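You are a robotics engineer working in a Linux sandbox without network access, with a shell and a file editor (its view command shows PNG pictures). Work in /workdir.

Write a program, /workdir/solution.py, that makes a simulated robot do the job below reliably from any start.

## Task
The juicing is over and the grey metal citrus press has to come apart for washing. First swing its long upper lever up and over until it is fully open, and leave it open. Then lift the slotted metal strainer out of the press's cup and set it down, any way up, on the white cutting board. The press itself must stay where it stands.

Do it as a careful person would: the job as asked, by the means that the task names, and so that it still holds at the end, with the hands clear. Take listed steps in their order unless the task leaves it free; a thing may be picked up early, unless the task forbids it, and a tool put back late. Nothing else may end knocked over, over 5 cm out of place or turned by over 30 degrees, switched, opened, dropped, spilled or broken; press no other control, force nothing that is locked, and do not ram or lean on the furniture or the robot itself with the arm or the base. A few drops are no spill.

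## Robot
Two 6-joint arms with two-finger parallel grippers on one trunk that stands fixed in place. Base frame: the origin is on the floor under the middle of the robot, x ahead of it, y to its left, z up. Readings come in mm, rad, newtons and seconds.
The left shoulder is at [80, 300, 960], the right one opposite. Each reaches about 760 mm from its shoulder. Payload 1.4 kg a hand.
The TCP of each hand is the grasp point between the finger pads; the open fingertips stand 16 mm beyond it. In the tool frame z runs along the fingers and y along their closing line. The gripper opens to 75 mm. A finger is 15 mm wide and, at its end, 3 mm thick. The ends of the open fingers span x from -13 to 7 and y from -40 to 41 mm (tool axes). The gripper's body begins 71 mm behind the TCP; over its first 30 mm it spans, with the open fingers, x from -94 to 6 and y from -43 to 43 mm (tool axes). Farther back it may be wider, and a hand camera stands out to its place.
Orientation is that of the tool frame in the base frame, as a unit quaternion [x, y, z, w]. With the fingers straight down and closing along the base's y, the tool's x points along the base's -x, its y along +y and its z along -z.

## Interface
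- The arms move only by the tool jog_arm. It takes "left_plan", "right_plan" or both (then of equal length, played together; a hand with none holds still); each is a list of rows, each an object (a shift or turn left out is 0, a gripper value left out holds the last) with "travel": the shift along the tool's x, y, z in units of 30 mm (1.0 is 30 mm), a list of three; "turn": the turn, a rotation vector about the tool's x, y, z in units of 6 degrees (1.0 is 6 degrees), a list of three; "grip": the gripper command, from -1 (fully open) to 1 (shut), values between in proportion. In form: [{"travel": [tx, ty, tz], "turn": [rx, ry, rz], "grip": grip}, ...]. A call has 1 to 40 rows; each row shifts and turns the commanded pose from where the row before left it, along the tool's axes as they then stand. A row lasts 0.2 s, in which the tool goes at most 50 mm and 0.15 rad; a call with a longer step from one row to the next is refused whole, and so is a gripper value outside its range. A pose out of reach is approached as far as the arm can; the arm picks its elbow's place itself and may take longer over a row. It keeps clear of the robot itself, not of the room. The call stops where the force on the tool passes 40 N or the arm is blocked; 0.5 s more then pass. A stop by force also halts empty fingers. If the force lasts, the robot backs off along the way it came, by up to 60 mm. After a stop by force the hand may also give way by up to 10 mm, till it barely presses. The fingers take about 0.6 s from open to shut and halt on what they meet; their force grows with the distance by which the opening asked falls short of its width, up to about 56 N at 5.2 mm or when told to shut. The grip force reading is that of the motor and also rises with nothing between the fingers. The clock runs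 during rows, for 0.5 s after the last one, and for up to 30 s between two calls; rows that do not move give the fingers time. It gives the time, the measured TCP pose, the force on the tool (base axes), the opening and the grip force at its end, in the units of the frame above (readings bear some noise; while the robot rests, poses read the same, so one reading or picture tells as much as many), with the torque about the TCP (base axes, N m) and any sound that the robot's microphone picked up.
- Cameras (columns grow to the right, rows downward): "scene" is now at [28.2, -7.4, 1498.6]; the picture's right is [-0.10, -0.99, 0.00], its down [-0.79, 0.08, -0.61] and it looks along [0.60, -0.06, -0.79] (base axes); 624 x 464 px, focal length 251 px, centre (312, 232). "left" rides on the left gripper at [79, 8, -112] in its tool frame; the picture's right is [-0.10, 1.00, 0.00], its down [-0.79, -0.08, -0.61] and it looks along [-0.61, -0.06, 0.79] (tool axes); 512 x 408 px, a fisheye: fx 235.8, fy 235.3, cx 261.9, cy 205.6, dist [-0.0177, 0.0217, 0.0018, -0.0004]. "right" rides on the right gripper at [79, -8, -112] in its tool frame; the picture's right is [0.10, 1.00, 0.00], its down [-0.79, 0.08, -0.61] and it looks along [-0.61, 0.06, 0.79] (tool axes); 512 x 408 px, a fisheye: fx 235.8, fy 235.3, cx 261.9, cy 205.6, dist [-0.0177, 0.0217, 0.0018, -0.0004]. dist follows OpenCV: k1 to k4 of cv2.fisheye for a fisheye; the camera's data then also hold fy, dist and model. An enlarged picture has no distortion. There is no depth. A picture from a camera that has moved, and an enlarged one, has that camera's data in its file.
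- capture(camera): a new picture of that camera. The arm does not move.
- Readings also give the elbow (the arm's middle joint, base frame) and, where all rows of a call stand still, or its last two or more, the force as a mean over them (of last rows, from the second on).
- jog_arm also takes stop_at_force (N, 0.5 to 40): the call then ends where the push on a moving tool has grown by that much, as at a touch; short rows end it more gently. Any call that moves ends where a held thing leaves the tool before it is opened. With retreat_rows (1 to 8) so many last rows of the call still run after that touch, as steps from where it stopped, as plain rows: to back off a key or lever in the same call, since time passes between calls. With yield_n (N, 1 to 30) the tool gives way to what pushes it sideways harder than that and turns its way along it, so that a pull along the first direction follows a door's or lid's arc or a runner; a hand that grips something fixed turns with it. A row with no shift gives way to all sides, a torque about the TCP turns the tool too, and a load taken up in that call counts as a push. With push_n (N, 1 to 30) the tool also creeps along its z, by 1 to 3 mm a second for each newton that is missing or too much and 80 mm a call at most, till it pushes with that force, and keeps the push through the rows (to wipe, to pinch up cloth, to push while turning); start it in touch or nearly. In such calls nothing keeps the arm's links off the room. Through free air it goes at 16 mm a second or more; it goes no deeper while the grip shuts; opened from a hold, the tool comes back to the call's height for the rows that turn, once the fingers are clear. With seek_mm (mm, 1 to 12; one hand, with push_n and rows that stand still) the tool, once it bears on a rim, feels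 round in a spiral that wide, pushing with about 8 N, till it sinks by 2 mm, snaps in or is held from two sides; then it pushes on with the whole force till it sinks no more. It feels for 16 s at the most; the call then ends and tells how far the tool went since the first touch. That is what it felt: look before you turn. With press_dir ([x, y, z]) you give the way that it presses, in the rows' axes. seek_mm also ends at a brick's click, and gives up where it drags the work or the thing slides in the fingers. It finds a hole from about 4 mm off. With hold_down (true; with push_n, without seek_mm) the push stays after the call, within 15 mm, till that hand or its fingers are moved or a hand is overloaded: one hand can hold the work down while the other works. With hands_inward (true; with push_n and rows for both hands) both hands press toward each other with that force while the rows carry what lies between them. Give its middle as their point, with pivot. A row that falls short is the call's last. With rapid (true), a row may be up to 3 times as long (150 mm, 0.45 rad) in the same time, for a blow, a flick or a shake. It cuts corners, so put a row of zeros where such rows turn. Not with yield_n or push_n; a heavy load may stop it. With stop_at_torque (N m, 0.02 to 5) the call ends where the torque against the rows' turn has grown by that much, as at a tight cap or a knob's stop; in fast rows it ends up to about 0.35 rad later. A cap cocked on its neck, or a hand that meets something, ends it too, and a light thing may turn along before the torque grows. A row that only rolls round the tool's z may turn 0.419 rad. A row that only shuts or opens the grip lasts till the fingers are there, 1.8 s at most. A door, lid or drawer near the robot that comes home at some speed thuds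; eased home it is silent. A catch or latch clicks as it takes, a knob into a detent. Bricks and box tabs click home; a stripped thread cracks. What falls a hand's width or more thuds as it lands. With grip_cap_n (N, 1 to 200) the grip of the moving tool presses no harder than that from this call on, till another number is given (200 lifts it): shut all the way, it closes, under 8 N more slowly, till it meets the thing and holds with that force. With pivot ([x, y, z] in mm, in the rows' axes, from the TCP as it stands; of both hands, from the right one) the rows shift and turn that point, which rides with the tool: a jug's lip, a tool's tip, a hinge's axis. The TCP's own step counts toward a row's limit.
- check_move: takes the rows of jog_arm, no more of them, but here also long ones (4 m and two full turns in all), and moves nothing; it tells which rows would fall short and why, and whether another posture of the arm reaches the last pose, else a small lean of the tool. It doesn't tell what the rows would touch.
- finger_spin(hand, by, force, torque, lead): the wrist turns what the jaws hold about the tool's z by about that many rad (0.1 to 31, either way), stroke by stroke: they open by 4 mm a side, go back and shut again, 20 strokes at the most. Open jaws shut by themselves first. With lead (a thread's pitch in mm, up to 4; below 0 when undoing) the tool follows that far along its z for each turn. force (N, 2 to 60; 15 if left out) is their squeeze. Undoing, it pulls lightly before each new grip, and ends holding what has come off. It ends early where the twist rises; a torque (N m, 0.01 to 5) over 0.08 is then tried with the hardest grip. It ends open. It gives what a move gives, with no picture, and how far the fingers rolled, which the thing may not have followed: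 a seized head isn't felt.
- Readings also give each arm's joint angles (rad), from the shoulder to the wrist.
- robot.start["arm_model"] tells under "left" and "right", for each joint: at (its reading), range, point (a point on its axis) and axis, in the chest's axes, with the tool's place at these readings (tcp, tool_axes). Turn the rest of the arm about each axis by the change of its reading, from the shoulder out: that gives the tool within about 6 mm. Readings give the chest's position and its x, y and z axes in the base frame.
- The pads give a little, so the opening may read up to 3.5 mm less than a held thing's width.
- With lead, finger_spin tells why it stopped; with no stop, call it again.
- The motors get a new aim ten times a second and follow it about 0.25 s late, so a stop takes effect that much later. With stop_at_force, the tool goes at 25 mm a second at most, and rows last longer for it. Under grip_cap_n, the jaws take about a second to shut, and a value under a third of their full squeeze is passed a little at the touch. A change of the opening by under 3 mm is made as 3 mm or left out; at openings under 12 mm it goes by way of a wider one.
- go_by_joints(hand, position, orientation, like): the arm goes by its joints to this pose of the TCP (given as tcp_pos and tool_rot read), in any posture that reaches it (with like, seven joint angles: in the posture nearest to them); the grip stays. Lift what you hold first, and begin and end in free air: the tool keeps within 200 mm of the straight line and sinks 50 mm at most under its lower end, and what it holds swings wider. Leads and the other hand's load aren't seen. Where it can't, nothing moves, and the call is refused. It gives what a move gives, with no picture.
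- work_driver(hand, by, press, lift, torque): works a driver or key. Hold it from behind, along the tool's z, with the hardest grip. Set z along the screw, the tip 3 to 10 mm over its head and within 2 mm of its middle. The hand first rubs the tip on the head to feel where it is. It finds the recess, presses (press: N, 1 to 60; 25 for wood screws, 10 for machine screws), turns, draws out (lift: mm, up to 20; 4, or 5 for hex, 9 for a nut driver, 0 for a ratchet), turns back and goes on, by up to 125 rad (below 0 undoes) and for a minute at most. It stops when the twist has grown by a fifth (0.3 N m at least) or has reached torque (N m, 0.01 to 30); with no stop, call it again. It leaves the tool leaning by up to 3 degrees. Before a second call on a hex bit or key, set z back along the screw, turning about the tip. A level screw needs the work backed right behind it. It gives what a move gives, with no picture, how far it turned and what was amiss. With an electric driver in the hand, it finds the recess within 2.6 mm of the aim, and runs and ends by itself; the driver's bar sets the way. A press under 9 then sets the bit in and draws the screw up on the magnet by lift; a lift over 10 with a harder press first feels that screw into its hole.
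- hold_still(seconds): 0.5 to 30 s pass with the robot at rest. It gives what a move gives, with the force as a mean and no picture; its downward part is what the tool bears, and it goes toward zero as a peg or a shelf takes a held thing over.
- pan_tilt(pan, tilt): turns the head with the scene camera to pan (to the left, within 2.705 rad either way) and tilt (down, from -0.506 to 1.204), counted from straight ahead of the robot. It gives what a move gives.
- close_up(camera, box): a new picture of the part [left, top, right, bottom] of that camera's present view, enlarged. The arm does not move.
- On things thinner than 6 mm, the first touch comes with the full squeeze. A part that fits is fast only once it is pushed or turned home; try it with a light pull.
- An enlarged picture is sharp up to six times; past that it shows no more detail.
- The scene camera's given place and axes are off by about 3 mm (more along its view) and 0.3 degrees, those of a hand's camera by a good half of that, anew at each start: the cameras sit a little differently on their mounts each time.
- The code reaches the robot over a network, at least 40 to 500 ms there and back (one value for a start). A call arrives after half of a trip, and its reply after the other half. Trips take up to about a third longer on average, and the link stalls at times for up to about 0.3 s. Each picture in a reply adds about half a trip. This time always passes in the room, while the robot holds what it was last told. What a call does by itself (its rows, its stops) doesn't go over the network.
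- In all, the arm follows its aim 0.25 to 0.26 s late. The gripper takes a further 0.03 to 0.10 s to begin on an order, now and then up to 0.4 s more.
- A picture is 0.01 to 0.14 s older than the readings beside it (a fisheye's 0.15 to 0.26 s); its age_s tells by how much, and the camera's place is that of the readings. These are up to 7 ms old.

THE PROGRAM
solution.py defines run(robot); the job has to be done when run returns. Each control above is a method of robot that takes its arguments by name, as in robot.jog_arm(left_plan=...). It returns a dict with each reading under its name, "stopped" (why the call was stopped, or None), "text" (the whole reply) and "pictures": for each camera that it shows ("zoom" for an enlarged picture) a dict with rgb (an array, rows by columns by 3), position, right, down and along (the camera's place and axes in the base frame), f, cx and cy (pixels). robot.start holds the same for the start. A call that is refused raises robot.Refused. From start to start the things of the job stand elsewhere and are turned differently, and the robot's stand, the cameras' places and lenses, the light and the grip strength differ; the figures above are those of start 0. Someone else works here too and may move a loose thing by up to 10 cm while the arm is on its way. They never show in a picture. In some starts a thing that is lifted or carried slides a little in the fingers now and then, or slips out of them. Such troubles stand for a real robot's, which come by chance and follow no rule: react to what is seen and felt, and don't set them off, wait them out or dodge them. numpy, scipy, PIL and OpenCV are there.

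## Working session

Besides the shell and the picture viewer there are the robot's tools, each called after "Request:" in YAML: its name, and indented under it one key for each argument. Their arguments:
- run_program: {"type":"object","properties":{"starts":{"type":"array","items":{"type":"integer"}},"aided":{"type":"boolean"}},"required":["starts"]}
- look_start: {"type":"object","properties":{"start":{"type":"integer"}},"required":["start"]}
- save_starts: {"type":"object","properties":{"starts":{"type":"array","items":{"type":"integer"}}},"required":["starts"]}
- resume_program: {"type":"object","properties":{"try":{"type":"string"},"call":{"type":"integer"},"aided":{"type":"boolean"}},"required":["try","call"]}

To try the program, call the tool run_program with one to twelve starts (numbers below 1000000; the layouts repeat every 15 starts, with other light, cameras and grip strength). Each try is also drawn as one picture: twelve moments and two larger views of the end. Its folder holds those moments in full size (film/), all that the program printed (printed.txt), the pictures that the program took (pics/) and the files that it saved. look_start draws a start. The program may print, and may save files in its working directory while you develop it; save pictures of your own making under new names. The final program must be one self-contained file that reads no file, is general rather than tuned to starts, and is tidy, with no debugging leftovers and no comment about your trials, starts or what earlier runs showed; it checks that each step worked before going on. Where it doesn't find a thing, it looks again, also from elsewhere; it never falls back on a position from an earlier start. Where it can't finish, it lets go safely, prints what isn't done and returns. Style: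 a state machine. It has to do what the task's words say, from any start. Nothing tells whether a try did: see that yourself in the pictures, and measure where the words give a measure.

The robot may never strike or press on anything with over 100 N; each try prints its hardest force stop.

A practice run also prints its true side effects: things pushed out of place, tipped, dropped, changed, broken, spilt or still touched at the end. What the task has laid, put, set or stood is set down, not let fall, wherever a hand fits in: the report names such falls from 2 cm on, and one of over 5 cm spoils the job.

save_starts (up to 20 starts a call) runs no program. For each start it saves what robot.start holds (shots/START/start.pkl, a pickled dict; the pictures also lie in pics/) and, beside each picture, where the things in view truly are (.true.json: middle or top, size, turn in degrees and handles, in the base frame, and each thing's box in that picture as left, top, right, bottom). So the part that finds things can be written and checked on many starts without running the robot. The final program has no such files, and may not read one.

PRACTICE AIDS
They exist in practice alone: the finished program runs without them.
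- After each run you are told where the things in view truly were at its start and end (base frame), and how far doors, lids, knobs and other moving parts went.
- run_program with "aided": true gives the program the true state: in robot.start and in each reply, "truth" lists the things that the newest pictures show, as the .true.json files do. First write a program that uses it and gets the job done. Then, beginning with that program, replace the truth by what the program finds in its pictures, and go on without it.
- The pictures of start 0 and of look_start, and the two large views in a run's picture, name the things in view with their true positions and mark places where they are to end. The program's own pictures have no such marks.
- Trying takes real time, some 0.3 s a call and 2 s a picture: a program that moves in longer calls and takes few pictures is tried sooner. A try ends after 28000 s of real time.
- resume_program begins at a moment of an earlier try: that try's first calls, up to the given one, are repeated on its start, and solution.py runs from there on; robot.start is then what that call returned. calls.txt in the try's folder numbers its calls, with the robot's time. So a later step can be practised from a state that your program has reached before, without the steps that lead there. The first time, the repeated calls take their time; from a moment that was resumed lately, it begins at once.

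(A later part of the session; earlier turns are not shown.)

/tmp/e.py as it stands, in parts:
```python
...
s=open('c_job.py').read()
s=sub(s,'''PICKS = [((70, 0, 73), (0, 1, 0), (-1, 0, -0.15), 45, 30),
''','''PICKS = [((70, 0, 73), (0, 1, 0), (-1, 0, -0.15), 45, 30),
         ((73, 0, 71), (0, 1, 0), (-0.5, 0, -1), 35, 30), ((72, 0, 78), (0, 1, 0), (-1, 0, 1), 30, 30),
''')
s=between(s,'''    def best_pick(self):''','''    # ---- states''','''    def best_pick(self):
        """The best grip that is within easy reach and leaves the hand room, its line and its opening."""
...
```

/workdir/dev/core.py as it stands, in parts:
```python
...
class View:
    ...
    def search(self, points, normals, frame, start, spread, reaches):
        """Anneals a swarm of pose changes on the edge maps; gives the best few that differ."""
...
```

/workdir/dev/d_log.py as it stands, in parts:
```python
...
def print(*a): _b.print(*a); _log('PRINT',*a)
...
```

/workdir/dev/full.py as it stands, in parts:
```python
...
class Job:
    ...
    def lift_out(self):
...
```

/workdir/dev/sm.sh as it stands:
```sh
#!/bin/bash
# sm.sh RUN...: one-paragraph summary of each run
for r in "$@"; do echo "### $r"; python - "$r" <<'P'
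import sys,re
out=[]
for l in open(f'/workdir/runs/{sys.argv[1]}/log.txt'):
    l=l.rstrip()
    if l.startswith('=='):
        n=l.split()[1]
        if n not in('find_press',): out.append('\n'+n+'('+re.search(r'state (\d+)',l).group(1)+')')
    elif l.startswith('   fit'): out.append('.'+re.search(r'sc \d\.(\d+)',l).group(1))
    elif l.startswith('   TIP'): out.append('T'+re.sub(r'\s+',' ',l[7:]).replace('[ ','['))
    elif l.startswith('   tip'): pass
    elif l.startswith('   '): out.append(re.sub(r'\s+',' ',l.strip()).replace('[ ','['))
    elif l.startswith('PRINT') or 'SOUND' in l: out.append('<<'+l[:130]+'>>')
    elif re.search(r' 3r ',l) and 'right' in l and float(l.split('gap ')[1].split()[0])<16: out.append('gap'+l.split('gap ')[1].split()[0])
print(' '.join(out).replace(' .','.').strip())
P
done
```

Request:
resume_program:
  try: "021_start56"
  call: 66
  aided: true

```text
start 56: the program ran to its end; ended at 165 s after 32 calls; force stops 0; side effects: none; picture: runs/022_start56/film.png
truly, at the start (base frame, mm): citrus press lever middle [526.0, 65.0, 994.0], turned to 143.0 degrees (shut 143.0, open 0.0); slotted strainer middle [528.0, 73.0, 962.0], turned 63.0 degrees; board top [542.0, -359.0, 921.0], turned 107.0 degrees; seasoning sachet middle [424.0, 270.0, 915.0], turned -140.0 degrees; lemon half middle [466.0, -382.0, 937.0]; avocado chunk middle [531.0, 275.0, 932.0]; avocado chunk middle [534.0, 310.0, 936.0]; dark blue dishcloth middle [454.0, 487.0, 919.0], its own corners [[598.0, 481.0, 914.0], [482.0, 625.0, 916.0], [318.0, 490.0, 913.0], [424.0, 356.0, 918.0]], 82% lying open; tomato piece middle [541.0, 266.0, 944.0]; tablespoon middle [524.0, 265.0, 972.0], turned -11.0 degrees; avocado chunk middle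 [550.0, 348.0, 934.0]; avocado chunk middle [561.0, 284.0, 937.0]; tomato piece middle [559.0, 273.0, 953.0]; tomato piece middle [562.0, 292.0, 955.0]; tomato piece middle [558.0, 353.0, 959.0]; plastic board middle [542.0, -359.0, 915.0], turned 107.0 degrees
truly, at the end (base frame, mm): citrus press lever middle [565.0, 144.0, 1040.0], turned to -0.0 degrees (shut 143.0, open 0.0); slotted strainer middle [514.0, -275.0, 955.0], turned -171.0 degrees; board top [542.0, -359.0, 921.0], turned 107.0 degrees; seasoning sachet middle [424.0, 270.0, 915.0], turned -140.0 degrees; dark blue dishcloth middle [454.0, 487.0, 919.0], its own corners [[598.0, 481.0, 914.0], [482.0, 625.0, 916.0], [318.0, 490.0, 913.0], [424.0, 356.0, 918.0]], 82% lying open; lemon half middle [466.0, -382.0, 937.0]; lemon middle [511.0, -462.0, 949.0], turned 137.0 degrees; avocado chunk middle [534.0, 310.0, 936.0]; tomato piece middle [558.0, 353.0, 959.0]; avocado chunk middle [550.0, 348.0, 934.0]; tomato piece middle [564.0, 336.0, 961.0]; tablespoon middle [524.0, 265.0, 972.0], turned -11.0 degrees; tomato piece middle [571.0, 366.0, 963.0]; avocado chunk middle [531.0, 275.0, 932.0]; tomato piece middle [576.0, 352.0, 964.0]; tomato piece middle [562.0, 292.0, 955.0]
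truly, parts that move: citrus press lever turns from 143 (shut) to 0 (open) degrees: 143 at the start, -0 to 143 on the way, -0 at the end; bowl cupboard drawer slides from 0 (shut) to 380 (open) mm: 0 at the start, 0 to 0 on the way, 0 at the end; pepper mill head turns from 0 (shut) to 360 (open) degrees: 0 at the start, 0 to 0 on the way, 0 at the end
The lever is open and the strainer lies on the board.
```

```bash
cd /workdir/dev && cat > head.py <<'E'
"""Opens a citrus press and sets its strainer down on the cutting board.

The left hand swings the lever over, then watches from the side while the right hand pinches the
strainer's hook and lifts it out. Things are found by fitting their shapes to the edges in pictures.
"""
from collections import Counter
from functools import cached_property
from itertools import product

E
cat > mk.sh <<'E'
#!/bin/bash
cd /workdir/dev
cat head.py c_geom.py t_press.py t_rest.py c_press.py c_vision.py c_find.py c_arm.py > core.py
E
./build.sh && awk 'length>116{print FILENAME": "FNR": "length}' full.py; python - <<'E'
import ast,re
src=open('/workdir/dev/full.py').read(); t=ast.parse(src)
names=[n.name for n in ast.walk(t) if isinstance(n,(ast.FunctionDef,ast.ClassDef))]+[x.id for n in t.body if isinstance(n,ast.Assign) for x in ast.walk(n.targets[0]) if isinstance(x,ast.Name)]
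print('unused:',[n for n in names if len(re.findall(r'\b'+n+r'\b',src))<2]); print(len(src.splitlines()))
E
sed -n '120,132p' full.py
```

```text
full.py: 491: 118
full.py: 733: 117
full.py: 930: 117
unused: []
1248

def clearance(shape, points):
    """Roughly how far the nearest of the points lies outside a shape."""
    planes = [ConvexHull(part).equations for part in shape]
    return min((points @ p[:, :3].T + p[:, 3]).max(1).min() for p in planes)

CUP = [
    (6.1, 32.5, 10, 2.7, 4.9, 2.8), (27.9, 18.1, 18.5, 19.6, 17.4, 12.3),
    (30.5, 2.1, 25.7, 24.4, 20, 14.1), (33.5, 16.8, 48.1, 21.6, 22, 10), (36, 2, 48, 23, 20, 10),
    (36.5, 20.1, 78.2, 24.4, 25.2, 1.9), (40.4, 2.3, 79.4, 25.4, 25.1, 1.9),
    (1, 38.6, 78.5, 2.2, 3.1, 3.4)]
CHEEK = [
    (0, 43.3, 92, 8.6, 1.9, 7.1), (22.9, 40.2, 79.2, 4.6, 0.8, 4.9),
```

Request:
run_program:
  starts: [60,61,62,63,64,65,66,67,68,69,70,71]

```text
start 60: the program ran to its end; ended at 117 s after 68 calls; force stops 0; side effects: none; picture: runs/023_start60/film.png
truly, at the start (base frame, mm): citrus press lever middle [576.0, 115.0, 994.0], turned to 143.0 degrees (shut 143.0, open 0.0); slotted strainer middle [578.0, 123.0, 962.0], turned 63.0 degrees; board top [550.0, -287.0, 921.0], turned 1.0 degrees; seasoning sachet middle [474.0, 320.0, 915.0], turned -140.0 degrees; lemon half middle [461.0, -348.0, 930.0]; lemon middle [459.0, -228.0, 949.0], turned 31.0 degrees; right front ring knob middle [190.0, 527.0, 840.0], turned to 0.0 degrees (shut 0.0, open 180.0); plastic board middle [550.0, -287.0, 915.0], turned 1.0 degrees; avocado chunk middle [581.0, 325.0, 932.0]; avocado chunk middle [584.0, 360.0, 936.0]; tomato piece middle [591.0, 316.0, 944.0]; tablespoon middle [574.0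, 315.0, 972.0], turned -11.0 degrees; dark blue dishcloth middle [504.0, 537.0, 919.0], its own corners [[648.0, 531.0, 914.0], [532.0, 675.0, 916.0], [368.0, 540.0, 913.0], [474.0, 406.0, 918.0]], 82% lying open; lemon half middle [549.0, -207.0, 937.0]; tomato piece middle [609.0, 323.0, 953.0]; avocado chunk middle [611.0, 334.0, 937.0]
truly, at the end (base frame, mm): citrus press lever middle [615.0, 196.0, 1040.0], turned to -0.0 degrees (shut 143.0, open 0.0); slotted strainer middle [577.0, -320.0, 955.0], turned 178.0 degrees; board top [550.0, -287.0, 921.0], turned 1.0 degrees; seasoning sachet middle [474.0, 320.0, 915.0], turned -140.0 degrees; lemon half middle [461.0, -348.0, 930.0]; right front ring knob middle [190.0, 527.0, 840.0], turned to 0.0 degrees (shut 0.0, open 180.0); dark blue dishcloth middle [504.0, 537.0, 919.0], its own corners [[648.0, 531.0, 914.0], [532.0, 675.0, 916.0], [368.0, 540.0, 913.0], [474.0, 406.0, 918.0]], 82% lying open; avocado chunk middle [584.0, 360.0, 936.0]; tablespoon middle [574.0, 315.0, 972.0], turned -11.0 degrees; avocado chunk middle [581.0, 325.0, 932.0]; tomato piece middle [608.0, 403.0, 959.0]; avocado chunk middle [600.0, 398.0, 934.0]; tomato piece middle [614.0, 386.0, 961.0]; tomato piece middle [621.0, 416.0, 963.0]; avocado chunk middle [611.0, 334.0, 937.0]; tomato piece middle [626.0, 402.0, 964.0]
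truly, parts that move: citrus press lever turns from 143 (shut) to 0 (open) degrees: 143 at the start, -0 to 143 on the way, -0 at the end; right front ring knob turns from 0 (shut) to 180 (open) degrees: 0 at the start, 0 to 0 on the way, 0 at the end; bowl cupboard drawer slides from 0 (shut) to 380 (open) mm: 0 at the start, 0 to 0 on the way, 0 at the end
The lever is open and the strainer lies on the board.

start 61: the program ran to its end; ended at 267 s after 134 calls; force stops 0; side effects: none; picture: runs/023_start61/film.png
truly, at the start (base frame, mm): citrus press lever middle [526.0, 65.0, 994.0], turned to 143.0 degrees (shut 143.0, open 0.0); slotted strainer middle [528.0, 73.0, 962.0], turned 63.0 degrees; board top [474.0, -292.0, 921.0], turned -95.0 degrees; seasoning sachet middle [424.0, 270.0, 915.0], turned -140.0 degrees; avocado chunk middle [531.0, 275.0, 932.0]; tablespoon middle [524.0, 265.0, 972.0], turned -11.0 degrees; avocado chunk middle [534.0, 310.0, 936.0]; dark blue dishcloth middle [454.0, 487.0, 919.0], its own corners [[598.0, 481.0, 914.0], [482.0, 625.0, 916.0], [318.0, 490.0, 913.0], [424.0, 356.0, 918.0]], 82% lying open; avocado chunk middle [550.0, 348.0, 934.0]; tomato piece middle [562.0, 292.0, 955.0]; tomato piece middle [558.0, 353.0, 959.0]; tomato piece middle [564.0, 336.0, 961.0]; avocado chunk middle [561.0, 284.0, 937.0]; tomato piece middle [572.0, 317.0, 954.0]; tomato piece middle [571.0, 366.0, 963.0]; tomato piece middle [576.0, 352.0, 964.0]
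truly, at the end (base frame, mm): citrus press lever middle [566.0, 144.0, 1040.0], turned to -0.0 degrees (shut 143.0, open 0.0); slotted strainer middle [422.0, -321.0, 955.0], turned 177.0 degrees; board top [474.0, -292.0, 921.0], turned -95.0 degrees; seasoning sachet middle [424.0, 270.0, 915.0], turned -140.0 degrees; dark blue dishcloth middle [454.0, 487.0, 919.0], its own corners [[598.0, 481.0, 914.0], [482.0, 625.0, 916.0], [318.0, 490.0, 913.0], [424.0, 356.0, 918.0]], 82% lying open; avocado chunk middle [534.0, 310.0, 936.0]; tomato piece middle [558.0, 353.0, 959.0]; avocado chunk middle [550.0, 348.0, 934.0]; tablespoon middle [524.0, 265.0, 972.0], turned -11.0 degrees; avocado chunk middle [531.0, 275.0, 932.0]; tomato piece middle [564.0, 336.0, 961.0]; tomato piece middle [571.0, 366.0, 963.0]; tomato piece middle [576.0, 352.0, 964.0]; tomato piece middle [562.0, 292.0, 955.0]; right front ring knob middle [140.0, 477.0, 840.0], turned to 0.0 degrees (shut 0.0, open 180.0); tomato piece middle [572.0, 317.0, 954.0]
truly, parts that move: citrus press lever turns from 143 (shut) to 0 (open) degrees: 143 at the start, -0 to 143 on the way, -0 at the end; right front ring knob turns from 0 (shut) to 180 (open) degrees: 0 at the start, 0 to 0 on the way, 0 at the end; bowl cupboard drawer slides from 0 (shut) to 380 (open) mm: 0 at the start, 0 to 0 on the way, 0 at the end
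lift_out: the right arm: stopped in row 16 (right hand): the held thing left the tool; the commanded pose is now the measured one
The lever is open and the strainer lies on the board.

start 62: the program ran to its end; ended at 110 s after 72 calls; force stops 0; side effects: none; picture: runs/023_start62/film.png
truly, at the start (base frame, mm): citrus press lever middle [526.0, 165.0, 994.0], turned to 143.0 degrees (shut 143.0, open 0.0); slotted strainer middle [528.0, 173.0, 962.0], turned 63.0 degrees; board top [442.0, -252.0, 921.0], turned 90.0 degrees; seasoning sachet middle [424.0, 370.0, 915.0], turned -140.0 degrees; lemon middle [382.0, -342.0, 949.0], turned 120.0 degrees; lemon half middle [362.0, -252.0, 937.0]; tablespoon middle [524.0, 365.0, 972.0], turned -11.0 degrees; avocado chunk middle [531.0, 375.0, 932.0]; tomato piece middle [541.0, 366.0, 944.0]; avocado chunk middle [534.0, 410.0, 936.0]; citrus press middle [509.0, 131.0, 960.0], turned 63.0 degrees; tomato piece middle [562.0, 392.0, 955.0]; avocado chunk middle [561.0, 384.0, 937.0]; peeled avocado half middle [578.0, 348.0, 929.0]; lemon half middle [502.0, -342.0, 930.0]; tomato piece middle [581.0, 377.0, 953.0]
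truly, at the end (base frame, mm): citrus press lever middle [566.0, 245.0, 1040.0], turned to -0.0 degrees (shut 143.0, open 0.0); slotted strainer middle [400.0, -154.0, 955.0], turned -155.0 degrees; board top [442.0, -252.0, 921.0], turned 90.0 degrees; seasoning sachet middle [424.0, 370.0, 915.0], turned -140.0 degrees; lemon middle [389.0, -331.0, 949.0], turned 123.0 degrees; tablespoon middle [524.0, 365.0, 972.0], turned -11.0 degrees; avocado chunk middle [531.0, 375.0, 932.0]; avocado chunk middle [534.0, 410.0, 936.0]; lemon half middle [362.0, -252.0, 937.0]; tomato piece middle [559.0, 373.0, 953.0]; tomato piece middle [562.0, 392.0, 955.0]; tomato piece middle [558.0, 453.0, 959.0]; tomato piece middle [564.0, 436.0, 961.0]; avocado chunk middle [550.0, 448.0, 934.0]; avocado chunk middle [561.0, 384.0, 937.0]; tomato piece middle [572.0, 417.0, 954.0]
truly, parts that move: citrus press lever turns from 143 (shut) to 0 (open) degrees: 143 at the start, -0 to 143 on the way, -0 at the end; bowl cupboard drawer slides from 0 (shut) to 380 (open) mm: 0 at the start, 0 to 0 on the way, 0 at the end
The lever is open and the strainer lies on the board.

start 63: the program ran to its end; ended at 118 s after 75 calls; force stops 0; side effects: none; picture: runs/023_start63/film.png
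truly, at the start (base frame, mm): citrus press lever middle [576.0, 65.0, 994.0], turned to 143.0 degrees (shut 143.0, open 0.0); slotted strainer middle [578.0, 73.0, 962.0], turned 63.0 degrees; board top [560.0, -324.0, 921.0], turned 90.0 degrees; seasoning sachet middle [474.0, 270.0, 915.0], turned -140.0 degrees; lemon half middle [480.0, -324.0, 937.0]; right front ring knob middle [190.0, 477.0, 840.0], turned to 0.0 degrees (shut 0.0, open 180.0); lemon middle [500.0, -414.0, 949.0], turned 120.0 degrees; plastic board middle [560.0, -324.0, 915.0], turned 90.0 degrees; dark blue dishcloth middle [504.0, 487.0, 919.0], its own corners [[648.0, 481.0, 914.0], [532.0, 625.0, 916.0], [368.0, 490.0, 913.0], [474.0, 356.0, 918.0]], 82% lying open; avocado chunk middle [581.0, 275.0, 932.0]; avocado chunk middle [584.0, 310.0, 936.0]; tomato piece middle [591.0, 266.0, 944.0]; tablespoon middle [574.0, 265.0, 972.0], turned -11.0 degrees; avocado chunk middle [600.0, 348.0, 934.0]; avocado chunk middle [611.0, 284.0, 937.0]; tomato piece middle [609.0, 273.0, 953.0]
truly, at the end (base frame, mm): citrus press lever middle [614.0, 145.0, 1040.0], turned to -0.0 degrees (shut 143.0, open 0.0); slotted strainer middle [517.0, -226.0, 955.0], turned -167.0 degrees; board top [560.0, -324.0, 921.0], turned 90.0 degrees; seasoning sachet middle [474.0, 270.0, 915.0], turned -140.0 degrees; right front ring knob middle [190.0, 477.0, 840.0], turned to 0.0 degrees (shut 0.0, open 180.0); lemon middle [500.0, -414.0, 949.0], turned 120.0 degrees; dark blue dishcloth middle [504.0, 487.0, 919.0], its own corners [[648.0, 481.0, 914.0], [532.0, 625.0, 916.0], [368.0, 490.0, 913.0], [474.0, 356.0, 918.0]], 82% lying open; lemon half middle [480.0, -324.0, 937.0]; right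 rear ring knob middle [125.0, 477.0, 840.0], turned to 0.0 degrees (shut 0.0, open 180.0); avocado chunk middle [584.0, 310.0, 936.0]; avocado chunk middle [600.0, 348.0, 934.0]; avocado chunk middle [581.0, 275.0, 932.0]; tablespoon middle [574.0, 265.0, 972.0], turned -11.0 degrees; avocado chunk middle [611.0, 284.0, 937.0]; flat avocado slice middle [637.0, 352.0, 949.0]; plastic board middle [560.0, -324.0, 915.0], turned 90.0 degrees
truly, parts that move: citrus press lever turns from 143 (shut) to 0 (open) degrees: 143 at the start, -0 to 143 on the way, -0 at the end; right front ring knob turns from 0 (shut) to 180 (open) degrees: 0 at the start, 0 to 0 on the way, 0 at the end; right rear ring knob turns from 0 (shut) to 180 (open) degrees: 0 at the start, 0 to 0 on the way, 0 at the end; bowl cupboard drawer slides from 0 (shut) to 380 (open) mm: 0 at the start, 0 to 0 on the way, 0 at the end
The lever is open and the strainer lies on the board.

start 64: the program ran to its end; ended at 222 s after 104 calls; force stops 0; side effects: none; picture: runs/023_start64/film.png
truly, at the start (base frame, mm): citrus press lever middle [526.0, 65.0, 994.0], turned to 143.0 degrees (shut 143.0, open 0.0); slotted strainer middle [528.0, 73.0, 962.0], turned 63.0 degrees; board top [510.0, -417.0, 921.0], turned 90.0 degrees; right front ring knob middle [140.0, 477.0, 840.0], turned to 0.0 degrees (shut 0.0, open 180.0); lemon half middle [430.0, -417.0, 937.0]; dark blue dishcloth middle [454.0, 487.0, 919.0], its own corners [[598.0, 481.0, 914.0], [482.0, 625.0, 916.0], [318.0, 490.0, 913.0], [424.0, 356.0, 918.0]], 82% lying open; right rear ring knob middle [75.0, 477.0, 840.0], turned to 0.0 degrees (shut 0.0, open 180.0); plastic board middle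 [510.0, -417.0, 915.0], turned 90.0 degrees; seasoning sachet middle [424.0, 270.0, 915.0], turned -140.0 degrees; lemon middle [450.0, -507.0, 949.0], turned 120.0 degrees; bowl cupboard drawer middle [575.0, -197.0, 747.0], slid to 0.0 (shut 0.0, open 380.0); avocado chunk middle [550.0, 348.0, 934.0]; avocado chunk middle [534.0, 310.0, 936.0]; tomato piece middle [558.0, 353.0, 959.0]; tomato piece middle [571.0, 366.0, 963.0]; tomato piece middle [564.0, 336.0, 961.0]
truly, at the end (base frame, mm): citrus press lever middle [566.0, 145.0, 1040.0], turned to -0.0 degrees (shut 143.0, open 0.0); slotted strainer middle [453.0, -311.0, 936.0], turned -9.0 degrees; board top [510.0, -417.0, 921.0], turned 90.0 degrees; lemon middle [450.0, -507.0, 949.0], turned 120.0 degrees; lemon half middle [430.0, -417.0, 937.0]; seasoning sachet middle [424.0, 270.0, 915.0], turned -140.0 degrees; dark blue dishcloth middle [454.0, 487.0, 919.0], its own corners [[598.0, 481.0, 914.0], [482.0, 625.0, 916.0], [318.0, 490.0, 913.0], [424.0, 356.0, 918.0]], 82% lying open; avocado chunk middle [534.0, 310.0, 936.0]; tomato piece middle [558.0, 353.0, 959.0]; avocado chunk middle [550.0, 348.0, 934.0]; tablespoon middle [524.0, 265.0, 972.0], turned -11.0 degrees; avocado chunk middle [531.0, 275.0, 932.0]; tomato piece middle [564.0, 336.0, 961.0]; tomato piece middle [571.0, 366.0, 963.0]; right front ring knob middle [140.0, 477.0, 840.0], turned to 0.0 degrees (shut 0.0, open 180.0); tomato piece middle [576.0, 352.0, 964.0]
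truly, parts that move: citrus press lever turns from 143 (shut) to 0 (open) degrees: 143 at the start, -0 to 143 on the way, -0 at the end; right front ring knob turns from 0 (shut) to 180 (open) degrees: 0 at the start, 0 to 0 on the way, 0 at the end; right rear ring knob turns from 0 (shut) to 180 (open) degrees: 0 at the start, 0 to 0 on the way, 0 at the end; bowl cupboard drawer slides from 0 (shut) to 380 (open) mm: 0 at the start, 0 to 0 on the way, 0 at the end
lift_out: the right arm: stopped in row 21 (right hand): the held thing left the tool; the commanded pose is now the measured one
pick_up: the strainer is not where it was seen before
The lever is open and the strainer lies on the board.

start 65: the program ran to its end; ended at 122 s after 73 calls; force stops 0; side effects: none; picture: runs/023_start65/film.png
truly, at the start (base frame, mm): citrus press lever middle [626.0, 65.0, 994.0], turned to 143.0 degrees (shut 143.0, open 0.0); slotted strainer middle [628.0, 73.0, 962.0], turned 63.0 degrees; board top [575.0, -328.0, 921.0], turned -102.0 degrees; seasoning sachet middle [524.0, 270.0, 915.0], turned -140.0 degrees; avocado chunk middle [631.0, 275.0, 932.0]; right front ring knob middle [240.0, 477.0, 840.0], turned to 0.0 degrees (shut 0.0, open 180.0); avocado chunk middle [634.0, 310.0, 936.0]; dark blue dishcloth middle [554.0, 487.0, 919.0], its own corners [[698.0, 481.0, 914.0], [582.0, 625.0, 916.0], [418.0, 490.0, 913.0], [524.0, 356.0, 918.0]], 82% lying open; lemon half middle [534.0, -228.0, 930.0]; tomato piece middle [641.0, 266.0, 944.0]; tablespoon middle [624.0, 265.0, 972.0], turned -11.0 degrees; avocado chunk middle [650.0, 348.0, 934.0]; avocado chunk middle [661.0, 284.0, 937.0]; tomato piece middle [659.0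, 273.0, 953.0]; tomato piece middle [662.0, 292.0, 955.0]; plastic board middle [575.0, -328.0, 915.0], turned -102.0 degrees
truly, at the end (base frame, mm): citrus press lever middle [666.0, 148.0, 1040.0], turned to -0.0 degrees (shut 143.0, open 0.0); slotted strainer middle [521.0, -382.0, 955.0], turned 174.0 degrees; board top [575.0, -328.0, 921.0], turned -102.0 degrees; right front ring knob middle [240.0, 477.0, 840.0], turned to 0.0 degrees (shut 0.0, open 180.0); seasoning sachet middle [524.0, 270.0, 915.0], turned -140.0 degrees; dark blue dishcloth middle [554.0, 487.0, 919.0], its own corners [[698.0, 481.0, 914.0], [582.0, 625.0, 916.0], [418.0, 490.0, 913.0], [524.0, 356.0, 918.0]], 82% lying open; avocado chunk middle [634.0, 310.0, 936.0]; avocado chunk middle [631.0, 275.0, 932.0]; tablespoon middle [624.0, 265.0, 972.0], turned -11.0 degrees; avocado chunk middle [650.0, 348.0, 934.0]; tomato piece middle [658.0, 353.0, 959.0]; tomato piece middle [664.0, 336.0, 961.0]; tomato piece middle [671.0, 366.0, 963.0]; plastic board middle [575.0, -328.0, 915.0], turned -102.0 degrees; tomato piece middle [662.0, 292.0, 955.0]; tomato piece middle [676.0, 352.0, 964.0]
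truly, parts that move: citrus press lever turns from 143 (shut) to 0 (open) degrees: 143 at the start, -0 to 143 on the way, -0 at the end; right front ring knob turns from 0 (shut) to 180 (open) degrees: 0 at the start, 0 to 0 on the way, 0 at the end; bowl cupboard drawer slides from 0 (shut) to 380 (open) mm: 0 at the start, 0 to 0 on the way, 0 at the end
The lever is open and the strainer lies on the board.

start 66: the program ran to its end; ended at 131 s after 71 calls; force stops 0; side effects: none; picture: runs/023_start66/film.png
truly, at the start (base frame, mm): citrus press lever middle [526.0, 115.0, 994.0], turned to 143.0 degrees (shut 143.0, open 0.0); slotted strainer middle [528.0, 123.0, 962.0], turned 63.0 degrees; board top [549.0, -326.0, 921.0], turned -72.0 degrees; seasoning sachet middle [424.0, 320.0, 915.0], turned -140.0 degrees; lemon half middle [464.0, -259.0, 930.0]; avocado chunk middle [531.0, 325.0, 932.0]; tomato piece middle [541.0, 316.0, 944.0]; plastic board middle [549.0, -326.0, 915.0], turned -72.0 degrees; tablespoon middle [524.0, 315.0, 972.0], turned -11.0 degrees; avocado chunk middle [534.0, 360.0, 936.0]; citrus press middle [509.0, 81.0, 960.0], turned 63.0 degrees; tomato piece middle [559.0, 323.0, 953.0]; avocado chunk middle [561.0, 334.0, 937.0]; peeled avocado half middle [578.0, 298.0, 929.0]; tomato piece middle [562.0, 342.0, 955.0]; lemon middle [578.0, -222.0, 949.0], turned -42.0 degrees
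truly, at the end (base frame, mm): citrus press lever middle [566.0, 195.0, 1040.0], turned to -0.0 degrees (shut 143.0, open 0.0); slotted strainer middle [520.0, -363.0, 955.0], turned 174.0 degrees; board top [549.0, -326.0, 921.0], turned -72.0 degrees; seasoning sachet middle [424.0, 320.0, 915.0], turned -140.0 degrees; dark blue dishcloth middle [454.0, 537.0, 919.0], its own corners [[598.0, 531.0, 914.0], [482.0, 675.0, 916.0], [318.0, 540.0, 913.0], [424.0, 406.0, 918.0]], 82% lying open; avocado chunk middle [534.0, 360.0, 936.0]; tablespoon middle [524.0, 315.0, 972.0], turned -11.0 degrees; avocado chunk middle [531.0, 325.0, 932.0]; tomato piece middle [541.0, 316.0, 944.0]; tomato piece middle [558.0, 403.0, 959.0]; avocado chunk middle [550.0, 398.0, 934.0]; tomato piece middle [564.0, 386.0, 961.0]; tomato piece middle [562.0, 342.0, 955.0]; tomato piece middle [559.0, 323.0, 953.0]; tomato piece middle [571.0, 416.0, 963.0]; tomato piece middle [572.0, 367.0, 954.0]
truly, parts that move: citrus press lever turns from 143 (shut) to 0 (open) degrees: 143 at the start, -0 to 143 on the way, -0 at the end; bowl cupboard drawer slides from 0 (shut) to 380 (open) mm: 0 at the start, 0 to 0 on the way, 0 at the end
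The lever is open and the strainer lies on the board.

start 67: the program ran to its end; ended at 307 s after 151 calls; force stops 0; side effects: none; picture: runs/023_start67/film.png
truly, at the start (base frame, mm): citrus press lever middle [526.0, 65.0, 994.0], turned to 143.0 degrees (shut 143.0, open 0.0); slotted strainer middle [528.0, 73.0, 962.0], turned 63.0 degrees; board top [493.0, -338.0, 921.0], turned -93.0 degrees; lemon half middle [438.0, -245.0, 930.0]; plastic board middle [493.0, -338.0, 915.0], turned -93.0 degrees; right front ring knob middle [140.0, 477.0, 840.0], turned to 0.0 degrees (shut 0.0, open 180.0); dark blue dishcloth middle [454.0, 487.0, 919.0], its own corners [[598.0, 481.0, 914.0], [482.0, 625.0, 916.0], [318.0, 490.0, 913.0], [424.0, 356.0, 918.0]], 82% lying open; right rear ring knob middle [75.0, 477.0, 840.0], turned to 0.0 degrees (shut 0.0, open 180.0); lemon middle [558.0, -251.0, 949.0], turned -63.0 degrees; lemon half middle [573.0, -342.0, 937.0]; seasoning sachet middle [424.0, 270.0, 915.0], turned -140.0 degrees; bowl cupboard drawer middle [575.0, -197.0, 747.0], slid to 0.0 (shut 0.0, open 380.0); avocado chunk middle [550.0, 348.0, 934.0]; tomato piece middle [558.0, 353.0, 959.0]; avocado chunk middle [534.0, 310.0, 936.0]; tomato piece middle [571.0, 366.0, 963.0]
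truly, at the end (base frame, mm): citrus press lever middle [566.0, 144.0, 1040.0], turned to -0.0 degrees (shut 143.0, open 0.0); slotted strainer middle [407.0, -356.0, 955.0], turned 172.0 degrees; board top [493.0, -338.0, 921.0], turned -93.0 degrees; seasoning sachet middle [424.0, 270.0, 915.0], turned -140.0 degrees; dark blue dishcloth middle [454.0, 487.0, 919.0], its own corners [[598.0, 481.0, 914.0], [482.0, 625.0, 916.0], [318.0, 490.0, 913.0], [424.0, 356.0, 918.0]], 82% lying open; avocado chunk middle [534.0, 310.0, 936.0]; tomato piece middle [558.0, 353.0, 959.0]; avocado chunk middle [550.0, 348.0, 934.0]; tablespoon middle [524.0, 265.0, 972.0], turned -11.0 degrees; avocado chunk middle [531.0, 275.0, 932.0]; right front ring knob middle [140.0, 477.0, 840.0], turned to 0.0 degrees (shut 0.0, open 180.0); tomato piece middle [576.0, 352.0, 964.0]; avocado chunk middle [574.0, 377.0, 930.0]; avocado chunk middle [561.0, 284.0, 937.0]; plastic board middle [493.0, -338.0, 915.0], turned -93.0 degrees; flat avocado slice middle [587.0, 352.0, 949.0]
truly, parts that move: citrus press lever turns from 143 (shut) to 0 (open) degrees: 143 at the start, -0 to 143 on the way, -0 at the end; right front ring knob turns from 0 (shut) to 180 (open) degrees: 0 at the start, 0 to 0 on the way, 0 at the end; right rear ring knob turns from 0 (shut) to 180 (open) degrees: 0 at the start, 0 to 0 on the way, 0 at the end; bowl cupboard drawer slides from 0 (shut) to 380 (open) mm: 0 at the start, 0 to 0 on the way, 0 at the end
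lift_out: the right arm: stopped in row 10 (right hand): the held thing left the tool; the commanded pose is now the measured one
study_strainer: the strainer is out of reach
The lever is open and the strainer lies on the board.

start 68: the program ran to its end; ended at 118 s after 78 calls; force stops 0; side effects: none; picture: runs/023_start68/film.png
truly, at the start (base frame, mm): citrus press lever middle [526.0, 65.0, 994.0], turned to 143.0 degrees (shut 143.0, open 0.0); slotted strainer middle [528.0, 73.0, 962.0], turned 63.0 degrees; board top [459.0, -380.0, 921.0], turned 90.0 degrees; seasoning sachet middle [424.0, 270.0, 915.0], turned -140.0 degrees; lemon middle [399.0, -470.0, 949.0], turned 120.0 degrees; lemon half middle [379.0, -380.0, 937.0]; avocado chunk middle [531.0, 275.0, 932.0]; tablespoon middle [524.0, 265.0, 972.0], turned -11.0 degrees; avocado chunk middle [534.0, 310.0, 936.0]; tomato piece middle [541.0, 266.0, 944.0]; dark blue dishcloth middle [454.0, 487.0, 919.0], its own corners [[598.0, 481.0, 914.0], [482.0, 625.0, 916.0], [318.0, 490.0, 913.0], [424.0, 356.0, 918.0]], 82% lying open; plastic board middle [459.0, -380.0, 915.0], turned 90.0 degrees; avocado chunk middle [550.0, 348.0, 934.0]; tomato piece middle [562.0, 292.0, 955.0]; tomato piece middle [558.0, 353.0, 959.0]; tomato piece middle [564.0, 336.0, 961.0]
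truly, at the end (base frame, mm): citrus press lever middle [566.0, 145.0, 1040.0], turned to -0.0 degrees (shut 143.0, open 0.0); slotted strainer middle [452.0, -300.0, 955.0], turned 176.0 degrees; board top [459.0, -380.0, 921.0], turned 90.0 degrees; lemon middle [406.0, -459.0, 949.0], turned 123.0 degrees; lemon half middle [379.0, -380.0, 937.0]; seasoning sachet middle [424.0, 270.0, 915.0], turned -140.0 degrees; dark blue dishcloth middle [454.0, 487.0, 919.0], its own corners [[598.0, 481.0, 914.0], [482.0, 625.0, 916.0], [318.0, 490.0, 913.0], [424.0, 356.0, 918.0]], 82% lying open; plastic board middle [459.0, -380.0, 915.0], turned 90.0 degrees; avocado chunk middle [534.0, 310.0, 936.0]; tomato piece middle [558.0, 353.0, 959.0]; avocado chunk middle [550.0, 348.0, 934.0]; tablespoon middle [524.0, 265.0, 972.0], turned -11.0 degrees; avocado chunk middle [531.0, 275.0, 932.0]; right front ring knob middle [140.0, 477.0, 840.0], turned to 0.0 degrees (shut 0.0, open 180.0); tomato piece middle [576.0, 352.0, 964.0]; lemon half middle [519.0, -470.0, 930.0]
truly, parts that move: citrus press lever turns from 143 (shut) to 0 (open) degrees: 143 at the start, -0 to 143 on the way, -0 at the end; right front ring knob turns from 0 (shut) to 180 (open) degrees: 0 at the start, 0 to 0 on the way, 0 at the end; pepper mill head turns from 0 (shut) to 360 (open) degrees: 0 at the start, 0 to 0 on the way, 0 at the end; bowl cupboard drawer slides from 0 (shut) to 380 (open) mm: 0 at the start, 0 to 0 on the way, 0 at the end
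The lever is open and the strainer lies on the board.

start 69: the program ran to its end; ended at 115 s after 70 calls; force stops 0; side effects: none; picture: runs/023_start69/film.png
truly, at the start (base frame, mm): citrus press lever middle [576.0, 115.0, 994.0], turned to 143.0 degrees (shut 143.0, open 0.0); slotted strainer middle [578.0, 123.0, 962.0], turned 63.0 degrees; board top [526.0, -299.0, 921.0], turned -77.0 degrees; lemon half middle [447.0, -225.0, 930.0]; seasoning sachet middle [474.0, 320.0, 915.0], turned -140.0 degrees; plastic board middle [526.0, -299.0, 915.0], turned -77.0 degrees; right front ring knob middle [190.0, 527.0, 840.0], turned to 0.0 degrees (shut 0.0, open 180.0); avocado chunk middle [581.0, 325.0, 932.0]; lemon middle [564.0, -198.0, 949.0], turned -47.0 degrees; avocado chunk middle [584.0, 360.0, 936.0]; tomato piece middle [591.0, 316.0, 944.0]; tablespoon middle [574.0, 315.0, 972.0], turned -11.0 degrees; lemon half middle [604.0, -281.0, 937.0]; dark blue dishcloth middle [504.0, 537.0, 919.0], its own corners [[648.0, 531.0, 914.0], [532.0, 675.0, 916.0], [368.0, 540.0, 913.0], [474.0, 406.0, 918.0]], 82% lying open; tomato piece middle [609.0, 323.0, 953.0]; avocado chunk middle [611.0, 334.0, 937.0]
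truly, at the end (base frame, mm): citrus press lever middle [614.0, 192.0, 1040.0], turned to -0.0 degrees (shut 143.0, open 0.0); slotted strainer middle [504.0, -344.0, 955.0], turned 176.0 degrees; board top [526.0, -299.0, 921.0], turned -77.0 degrees; seasoning sachet middle [474.0, 320.0, 915.0], turned -140.0 degrees; right front ring knob middle [190.0, 527.0, 840.0], turned to 0.0 degrees (shut 0.0, open 180.0); dark blue dishcloth middle [504.0, 537.0, 919.0], its own corners [[648.0, 531.0, 914.0], [532.0, 675.0, 916.0], [368.0, 540.0, 913.0], [474.0, 406.0, 918.0]], 82% lying open; avocado chunk middle [584.0, 360.0, 936.0]; tablespoon middle [574.0, 315.0, 972.0], turned -11.0 degrees; avocado chunk middle [581.0, 325.0, 932.0]; right rear ring knob middle [125.0, 527.0, 840.0], turned to 0.0 degrees (shut 0.0, open 180.0); tomato piece middle [608.0, 403.0, 959.0]; avocado chunk middle [600.0, 398.0, 934.0]; tomato piece middle [614.0, 386.0, 961.0]; tomato piece middle [621.0, 416.0, 963.0]; avocado chunk middle [611.0, 334.0, 937.0]; tomato piece middle [622.0, 367.0, 954.0]
truly, parts that move: citrus press lever turns from 143 (shut) to 0 (open) degrees: 143 at the start, -0 to 143 on the way, -0 at the end; right front ring knob turns from 0 (shut) to 180 (open) degrees: 0 at the start, 0 to 0 on the way, 0 at the end; right rear ring knob turns from 0 (shut) to 180 (open) degrees: 0 at the start, 0 to 0 on the way, 0 at the end; bowl cupboard drawer slides from 0 (shut) to 380 (open) mm: 0 at the start, 0 to 0 on the way, 0 at the end
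The lever is open and the strainer lies on the board.

start 70: the program ran to its end; ended at 124 s after 74 calls; force stops 0; side effects: none; picture: runs/023_start70/film.png
truly, at the start (base frame, mm): citrus press lever middle [526.0, 65.0, 994.0], turned to 143.0 degrees (shut 143.0, open 0.0); slotted strainer middle [528.0, 73.0, 962.0], turned 63.0 degrees; board top [553.0, -391.0, 921.0], turned 82.0 degrees; right front ring knob middle [140.0, 477.0, 840.0], turned to 0.0 degrees (shut 0.0, open 180.0); lemon half middle [474.0, -380.0, 937.0]; dark blue dishcloth middle [454.0, 487.0, 919.0], its own corners [[598.0, 481.0, 914.0], [482.0, 625.0, 916.0], [318.0, 490.0, 913.0], [424.0, 356.0, 918.0]], 82% lying open; right rear ring knob middle [75.0, 477.0, 840.0], turned to 0.0 degrees (shut 0.0, open 180.0); plastic board middle [553.0, -391.0, 915.0], turned 82.0 degrees; lemon middle [481.0, -472.0, 949.0], turned 112.0 degrees; seasoning sachet middle [424.0, 270.0, 915.0], turned -140.0 degrees; bowl cupboard drawer middle [575.0, -197.0, 747.0], slid to 0.0 (shut 0.0, open 380.0); avocado chunk middle [550.0, 348.0, 934.0]; avocado chunk middle [534.0, 310.0, 936.0]; tomato piece middle [558.0, 353.0, 959.0]; tomato piece middle [571.0, 366.0, 963.0]; tomato piece middle [564.0, 336.0, 961.0]
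truly, at the end (base frame, mm): citrus press lever middle [566.0, 144.0, 1040.0], turned to -0.0 degrees (shut 143.0, open 0.0); slotted strainer middle [540.0, -284.0, 955.0], turned -177.0 degrees; board top [553.0, -391.0, 921.0], turned 82.0 degrees; seasoning sachet middle [424.0, 270.0, 915.0], turned -140.0 degrees; dark blue dishcloth middle [454.0, 487.0, 919.0], its own corners [[598.0, 481.0, 914.0], [482.0, 625.0, 916.0], [318.0, 490.0, 913.0], [424.0, 356.0, 918.0]], 82% lying open; lemon middle [481.0, -472.0, 949.0], turned 112.0 degrees; lemon half middle [474.0, -380.0, 937.0]; avocado chunk middle [534.0, 310.0, 936.0]; tomato piece middle [558.0, 353.0, 959.0]; avocado chunk middle [550.0, 348.0, 934.0]; tablespoon middle [524.0, 265.0, 972.0], turned -11.0 degrees; avocado chunk middle [531.0, 275.0, 932.0]; tomato piece middle [564.0, 336.0, 961.0]; tomato piece middle [571.0, 366.0, 963.0]; right front ring knob middle [140.0, 477.0, 840.0], turned to 0.0 degrees (shut 0.0, open 180.0); tomato piece middle [576.0, 352.0, 964.0]
truly, parts that move: citrus press lever turns from 143 (shut) to 0 (open) degrees: 143 at the start, -0 to 143 on the way, -0 at the end; right front ring knob turns from 0 (shut) to 180 (open) degrees: 0 at the start, 0 to 0 on the way, 0 at the end; right rear ring knob turns from 0 (shut) to 180 (open) degrees: 0 at the start, 0 to 0 on the way, 0 at the end; bowl cupboard drawer slides from 0 (shut) to 380 (open) mm: 0 at the start, 0 to 0 on the way, 0 at the end
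The lever is open and the strainer lies on the board.

start 71: the program ran to its end; ended at 138 s after 68 calls; force stops 0; side effects: none; picture: runs/023_start71/film.png
truly, at the start (base frame, mm): citrus press lever middle [526.0, 65.0, 994.0], turned to 143.0 degrees (shut 143.0, open 0.0); slotted strainer middle [528.0, 73.0, 962.0], turned 63.0 degrees; board top [542.0, -359.0, 921.0], turned 107.0 degrees; seasoning sachet middle [424.0, 270.0, 915.0], turned -140.0 degrees; lemon half middle [466.0, -382.0, 937.0]; avocado chunk middle [531.0, 275.0, 932.0]; avocado chunk middle [534.0, 310.0, 936.0]; dark blue dishcloth middle [454.0, 487.0, 919.0], its own corners [[598.0, 481.0, 914.0], [482.0, 625.0, 916.0], [318.0, 490.0, 913.0], [424.0, 356.0, 918.0]], 82% lying open; tomato piece middle [541.0, 266.0, 944.0]; tablespoon middle [524.0, 265.0, 972.0], turned -11.0 degrees; avocado chunk middle [550.0, 348.0, 934.0]; avocado chunk middle [561.0, 284.0, 937.0]; tomato piece middle [559.0, 273.0, 953.0]; tomato piece middle [562.0, 292.0, 955.0]; tomato piece middle [558.0, 353.0, 959.0]; tomato piece middle [564.0, 336.0, 961.0]
truly, at the end (base frame, mm): citrus press lever middle [566.0, 144.0, 1040.0], turned to -0.0 degrees (shut 143.0, open 0.0); slotted strainer middle [520.0, -273.0, 955.0], turned -177.0 degrees; board top [542.0, -359.0, 921.0], turned 107.0 degrees; seasoning sachet middle [424.0, 270.0, 915.0], turned -140.0 degrees; dark blue dishcloth middle [454.0, 487.0, 919.0], its own corners [[598.0, 481.0, 914.0], [482.0, 625.0, 916.0], [318.0, 490.0, 913.0], [424.0, 356.0, 918.0]], 82% lying open; lemon half middle [466.0, -382.0, 937.0]; avocado chunk middle [534.0, 310.0, 936.0]; lemon middle [511.0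, -462.0, 949.0], turned 137.0 degrees; tomato piece middle [558.0, 353.0, 959.0]; avocado chunk middle [550.0, 348.0, 934.0]; tomato piece middle [564.0, 336.0, 961.0]; tablespoon middle [524.0, 265.0, 972.0], turned -11.0 degrees; tomato piece middle [571.0, 366.0, 963.0]; avocado chunk middle [531.0, 275.0, 932.0]; tomato piece middle [576.0, 352.0, 964.0]; tomato piece middle [562.0, 292.0, 955.0]
truly, parts that move: citrus press lever turns from 143 (shut) to 0 (open) degrees: 143 at the start, -0 to 143 on the way, -0 at the end; bowl cupboard drawer slides from 0 (shut) to 380 (open) mm: 0 at the start, 0 to 0 on the way, 0 at the end
The lever is open and the strainer lies on the board.
```

```bash
cd /workdir/dev && for r in 61 64 67; do ./sm.sh 023_start$r | sed -n '1p;/^lift_out/,$p' | grep -v '^survey\|^back_off' | cut -c1-260; done; echo; python - <<'E'
import glob,re
for d in sorted(glob.glob('../runs/0[12][78013]_*')):
    if d[8:11] not in('017','018','020','021','023'): continue
    t=open(d+'/log.txt').read()
    for m in re.finditer(r'== lift_out[^\n]*\n([^\n]*)\n',t):
        pre=t[:m.start()]; tip=re.findall(r'TIP (\[.*?\])',pre)[-1]; g=re.findall(r'gap ([\d.]+) ([\d.]+)',pre)[-2:]
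        l=m.group(1); s=re.search(r'row (\d+)',l)
        if s or d[8:11]=='023': print(d[8:],tip,g[0][0],g[1],'SLIP '+s.group(1) if s else 'ok', re.search(r'F (\[.*?\]) gap ([\d.]+)',l).groups())
E
sed -n '/== carry/,$p' ../runs/023_start68/log.txt | grep -v "fit\|pic" | cut -c1-130 | head -16
```

```text
### 023_start61
lift_out(9) <<PRINT lift_out: the right arm: stopped in row 16 (right hand): the held thing left the tool; the commanded pose is now the measure>> 
find_strainer(13) board [468. -296. 921.] 86 
watch_hook(14).68.66.66.60 seat [-0.5 0. 1.8] [0. -0. 0.] 
reach_hook(15).57 T[152.4 1.6 152.8].53 T[114. -4.3 84.9].55.86 T[92.1 -0.6 82.1].55.57 T[82.2 4. 77.2].60.94 T[67.3 -3.6 69.2].60.90 T[67.8 -0. 72.7].59.90 T[69.9 -0.5 71.6].59.90 T[71.4 -1. 73.3] 
pinch_hook(16) gap10.1 gap9.4 
lift_out(17).61.69.72.72.70.64.37 in hand: tip [70.8 -0.9 72.2] flat dip 107.1 side 0.1 
carry(18).72.73.73.72.72.72.72 in hand: tip [71.7 -0.3 72.9] flat dip 101.3 side -0.2 board [468. -296. 921.] 86 spot [421. -322.8 921. ] 
set_down(19).79.80.80.80.77.77.20 in hand: tip [72.2 -0.1 72.7] flat dip 104.4 side -0.1 
find_strainer(22) strainer [412.7 -324.5 959.3] up [10. 0.1 0.3] -92 guesses 0.66 0.59 0.57 0.54 0.53 0.52 <<PRINT The lever is open and the strainer lies on the board.>> board [468. -296. 921.] 86
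### 023_start64
lift_out(9) <<PRINT lift_out: the right arm: stopped in row 21 (right hand): the held thing left the tool; the commanded pose is now the measure>> 
find_strainer(13) strainer [478. -71.9 968.8] up [-6.5 -1.7 -7.4] 83 guesses 0.71 0.57 0.57 0.55 0.53 0.52 board [500. -416. 921.] 90 
study_strainer(14).38.44.41.38.57.49 strainer [503.2 -81.5 938.5] up [-7.7 1.4 -6.3] 93 
pick_up(15) pick [17. 13.8 21. ] line [0. 1. 0.] askew 0 dip 40.40.37.37.38.39 <<PRINT pick_up: the strainer is not where it was seen before>> 
find_strainer(19) strainer [514.4 -74.8 928.7] up [-6.9 -0.6 7.2] -84 guesses 0.71 0.71 0.58 0.57 0.55 0.55 board [500. -416. 921.] 90 
study_strainer(20).62.37.43.39.46.37 strainer [514.4 -74.8 928.7] up [-6.9 -0.6 7.2] -84 
pick_up(21) pick [27. 36. 58.] line [-0.1 -1. 0.1] askew 1 dip 65.55 T[-30.1 46.3 142.7].54 T[8.1 47.9 102.5].58 T[22.7 37.4 66. ].58 T[26.6 38.3 59.9] gap2.8 gap2.8.58.59.61.61.61.43.42 in hand: tip [32.2 35.8 55. ] flat dip -156.6 side -0.3 
carry(22).32.61.62.60.59.38.37 in hand: tip [32.2 35.4 54. ] flat dip -156.5 side -0.3 board [500. -416. 921.] 90 spot [455. -311. 921.] 
set_down(23).64.66.66.67.67.38.40 in hand: tip [32.2 35.1 53.5] flat dip -156.8 side -0.4 
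find_strainer(26) strainer [445.1 -311. 938.9] up [-7. 0. 7.2] -98 guesses 0.70 0.57 0.56 0.52 0.52 0.51 <<PRINT The lever is open and the strainer lies on the board.>> board [500. -416. 921.] 90
### 023_start67
lift_out(9) <<PRINT lift_out: the right arm: stopped in row 10 (right hand): the held thing left the tool; the commanded pose is now the measure>> 
find_strainer(13) strainer [528.6 560.1 949.8] up [-3.5 5. -7.9] -134 guesses 0.48 0.43 0.41 board [492. -336. 921.] 86 
study_strainer(14) <<PRINT study_strainer: the strainer is out of reach>> 
find_strainer(18) board [492. -340. 921.] 86 
watch_hook(19).72.70.70.82 seat [0.1 -0. 0.3] [0. 0. -0.] 
reach_hook(20).57 T[148.8 6.2 141.8].54 T[116.3 -4.1 87.2].57.92 T[89.8 1.9 80.5].58.88 T[76.9 -1.6 77. ].57.87 T[71.2 1.6 73.9].56.69 T[71.4 3.2 70.2].61.82 T[72.1 -1.3 72.4] 
pinch_hook(21) gap10.0 gap9.4 
lift_out(22).69.70.74.75.75.69.27 in hand: tip [71. 0. 71.8] flat dip 107.3 side -0.2 
carry(23).75.77.78.75.79.79.30 in hand: tip [71.8 -0.2 68.6] flat dip 101.6 side -0.3 board [456. -336. 921.] 88 spot [410.2 -359.4 921. ] 
set_down(24).77.79.81.81.80.77.21 in hand: tip [71.8 0.1 68.7] flat dip 101.5 side -0.5 
find_strainer(27) strainer [404.1 -358.1 953.2] up [10. 0.2 0.4] -96 guesses 0.66 0.56 0.56 0.53 0.52 0.51 <<PRINT The lever is open and the strainer lies on the board.>> board [492. -336. 921.] 86

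018_start31 [72.3  1.2 72.3] 9.8 ('9.4', '56.0') SLIP 13 ('[0.  0.1 1. ]', '0.0')
018_start44 [72.3 -1.2 73.2] 9.1 ('8.9', '60.1') SLIP 21 ('[-2.3  0.3 -0.1]', '0.0')
021_start48 [71.4 -1.  72. ] 9.1 ('8.6', '49.9') SLIP 14 ('[0.2 0.7 1. ]', '0.0')
021_start55 [71.5 -1.  72.7] 11.1 ('9.0', '50.8') SLIP 20 ('[-0.6 -0.3  0.2]', '0.0')
023_start60 [71.6 -1.5 73. ] 9.4 ('8.7', '56.0') ok ('[5.5 3.2 2. ]', '8.7')
023_start61 [73.8 -0.1 73.1] 9.4 ('8.6', '56.8') SLIP 16 ('[0.4 0.2 0.2]', '0.0')
023_start61 [71.4 -1.  73.3] 10.1 ('9.4', '56.8') ok ('[ 1.7 -0.1 -0.3]', '9.2')
023_start62 [70.2  0.9 73.7] 10.7 ('10.3', '48.1') ok ('[4.5 4.1 1.1]', '9.8')
023_start63 [72.2  0.7 73.8] 10.1 ('9.0', '45.3') ok ('[4.2 2.8 0.2]', '8.7')
023_start64 [71.5 -0.9 72.7] 10.6 ('9.2', '45.6') SLIP 21 ('[-0.1 -0.3 -0.6]', '0.0')
023_start65 [71.5 -0.  69.9] 10.8 ('10.1', '46.0') ok ('[5.3 1.9 1.7]', '9.6')
023_start66 [71.1 -0.7 72. ] 9.1 ('8.7', '56.0') ok ('[4.8 3.4 1.5]', '8.7')
023_start67 [71.9 -0.4 71.8] 11.2 ('8.8', '54.8') SLIP 10 ('[-0.1  1.  -0.7]', '0.0')
023_start67 [72.1 -1.3 72.4] 10.0 ('9.4', '54.7') ok ('[4.1 2.6 0.6]', '9.2')
023_start68 [72.1 -1.2 69.1] 11.2 ('9.6', '60.0') ok ('[5.2 3.7 1.1]', '8.6')
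023_start69 [71.  -0.2 72.8] 9.3 ('8.7', '53.9') ok ('[5.5 2.5 1.6]', '8.7')
023_start70 [72.7 -0.1 72.9] 9.1 ('9.0', '49.8') ok ('[ 3.9  1.9 -0.1]', '8.6')
023_start71 [70.8 -0.6 71.4] 9.2 ('8.5', '50.3') ok ('[4.6 3.1 1.5]', '8.5')
== carry (state 10, after call 63)
#64 95.3s left 12r [ 300.1  380.7 1071.9] az 15 dip 62 err [ 0.1  0.7 -3.1] F [ 0.5 -1.3 -1.8] gap 74.6 0.0 
#65 99.0s right 15r [ 433.5 -302.4 1092.1] az 1 dip 68 err [ 1.5  2.2 -7.8] F [ 0.3 -0.1 -3. ] gap 8.6 54.6 
   in hand: tip [71.  -0.4 71.7] flat dip 101.9 side -0.3
   board [ 456. -380.  921.] 90 spot [ 446. -305.  921.]
== set_down (state 11, after call 67)
#68 102.8s right 6r [ 443.9 -303.6 1051.6] az 1 dip 75 err [0.4 1.2 3.8] F [0.  0.6 0.1] gap 8.6 54.7 
   in hand: tip [70.2 -0.1 70.3] flat dip 100.2 side 0.0
#70 106.3s right 7r [ 446.6 -304.9 1020.6] az -1 dip 80 err [-0.1  1.4  5.1] F [0.3 0.2 0.9] gap 8.6 54.5 
#71 108.1s right 6r [ 452.8 -304.3 1006.1] az -1 dip 81 err [ 3.6  2.1 10.1] F [-1.7  0.3  1.5] gap 8.6 54.7 
#72 109.6s right 3r [ 452.7 -304.8 1002.4] az -1 dip 82 err [3.5 1.6 6.4] F [-1.3 -0.6  1.3] gap 33.6 0.0 
#73 111.8s right 8r [ 441.3 -304.  1057.9] az -1 dip 73 err [ 0.9  0.8 -4.1] F [-1.6 -0.5 -2.8] gap 33.6 0.0 
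#74 114.4s right 10r [ 248.1 -488.2 1058.8] az -46 dip 70 err [-1.9  1.8 -1.2] F [ 1.2 -1.4  2.7] gap 33.6 0.0 
== survey (state 12, after call 74)
== find_press (state 13, after call 74)
   press [547.6 108.9 910. ] -117.3 swing 143
```

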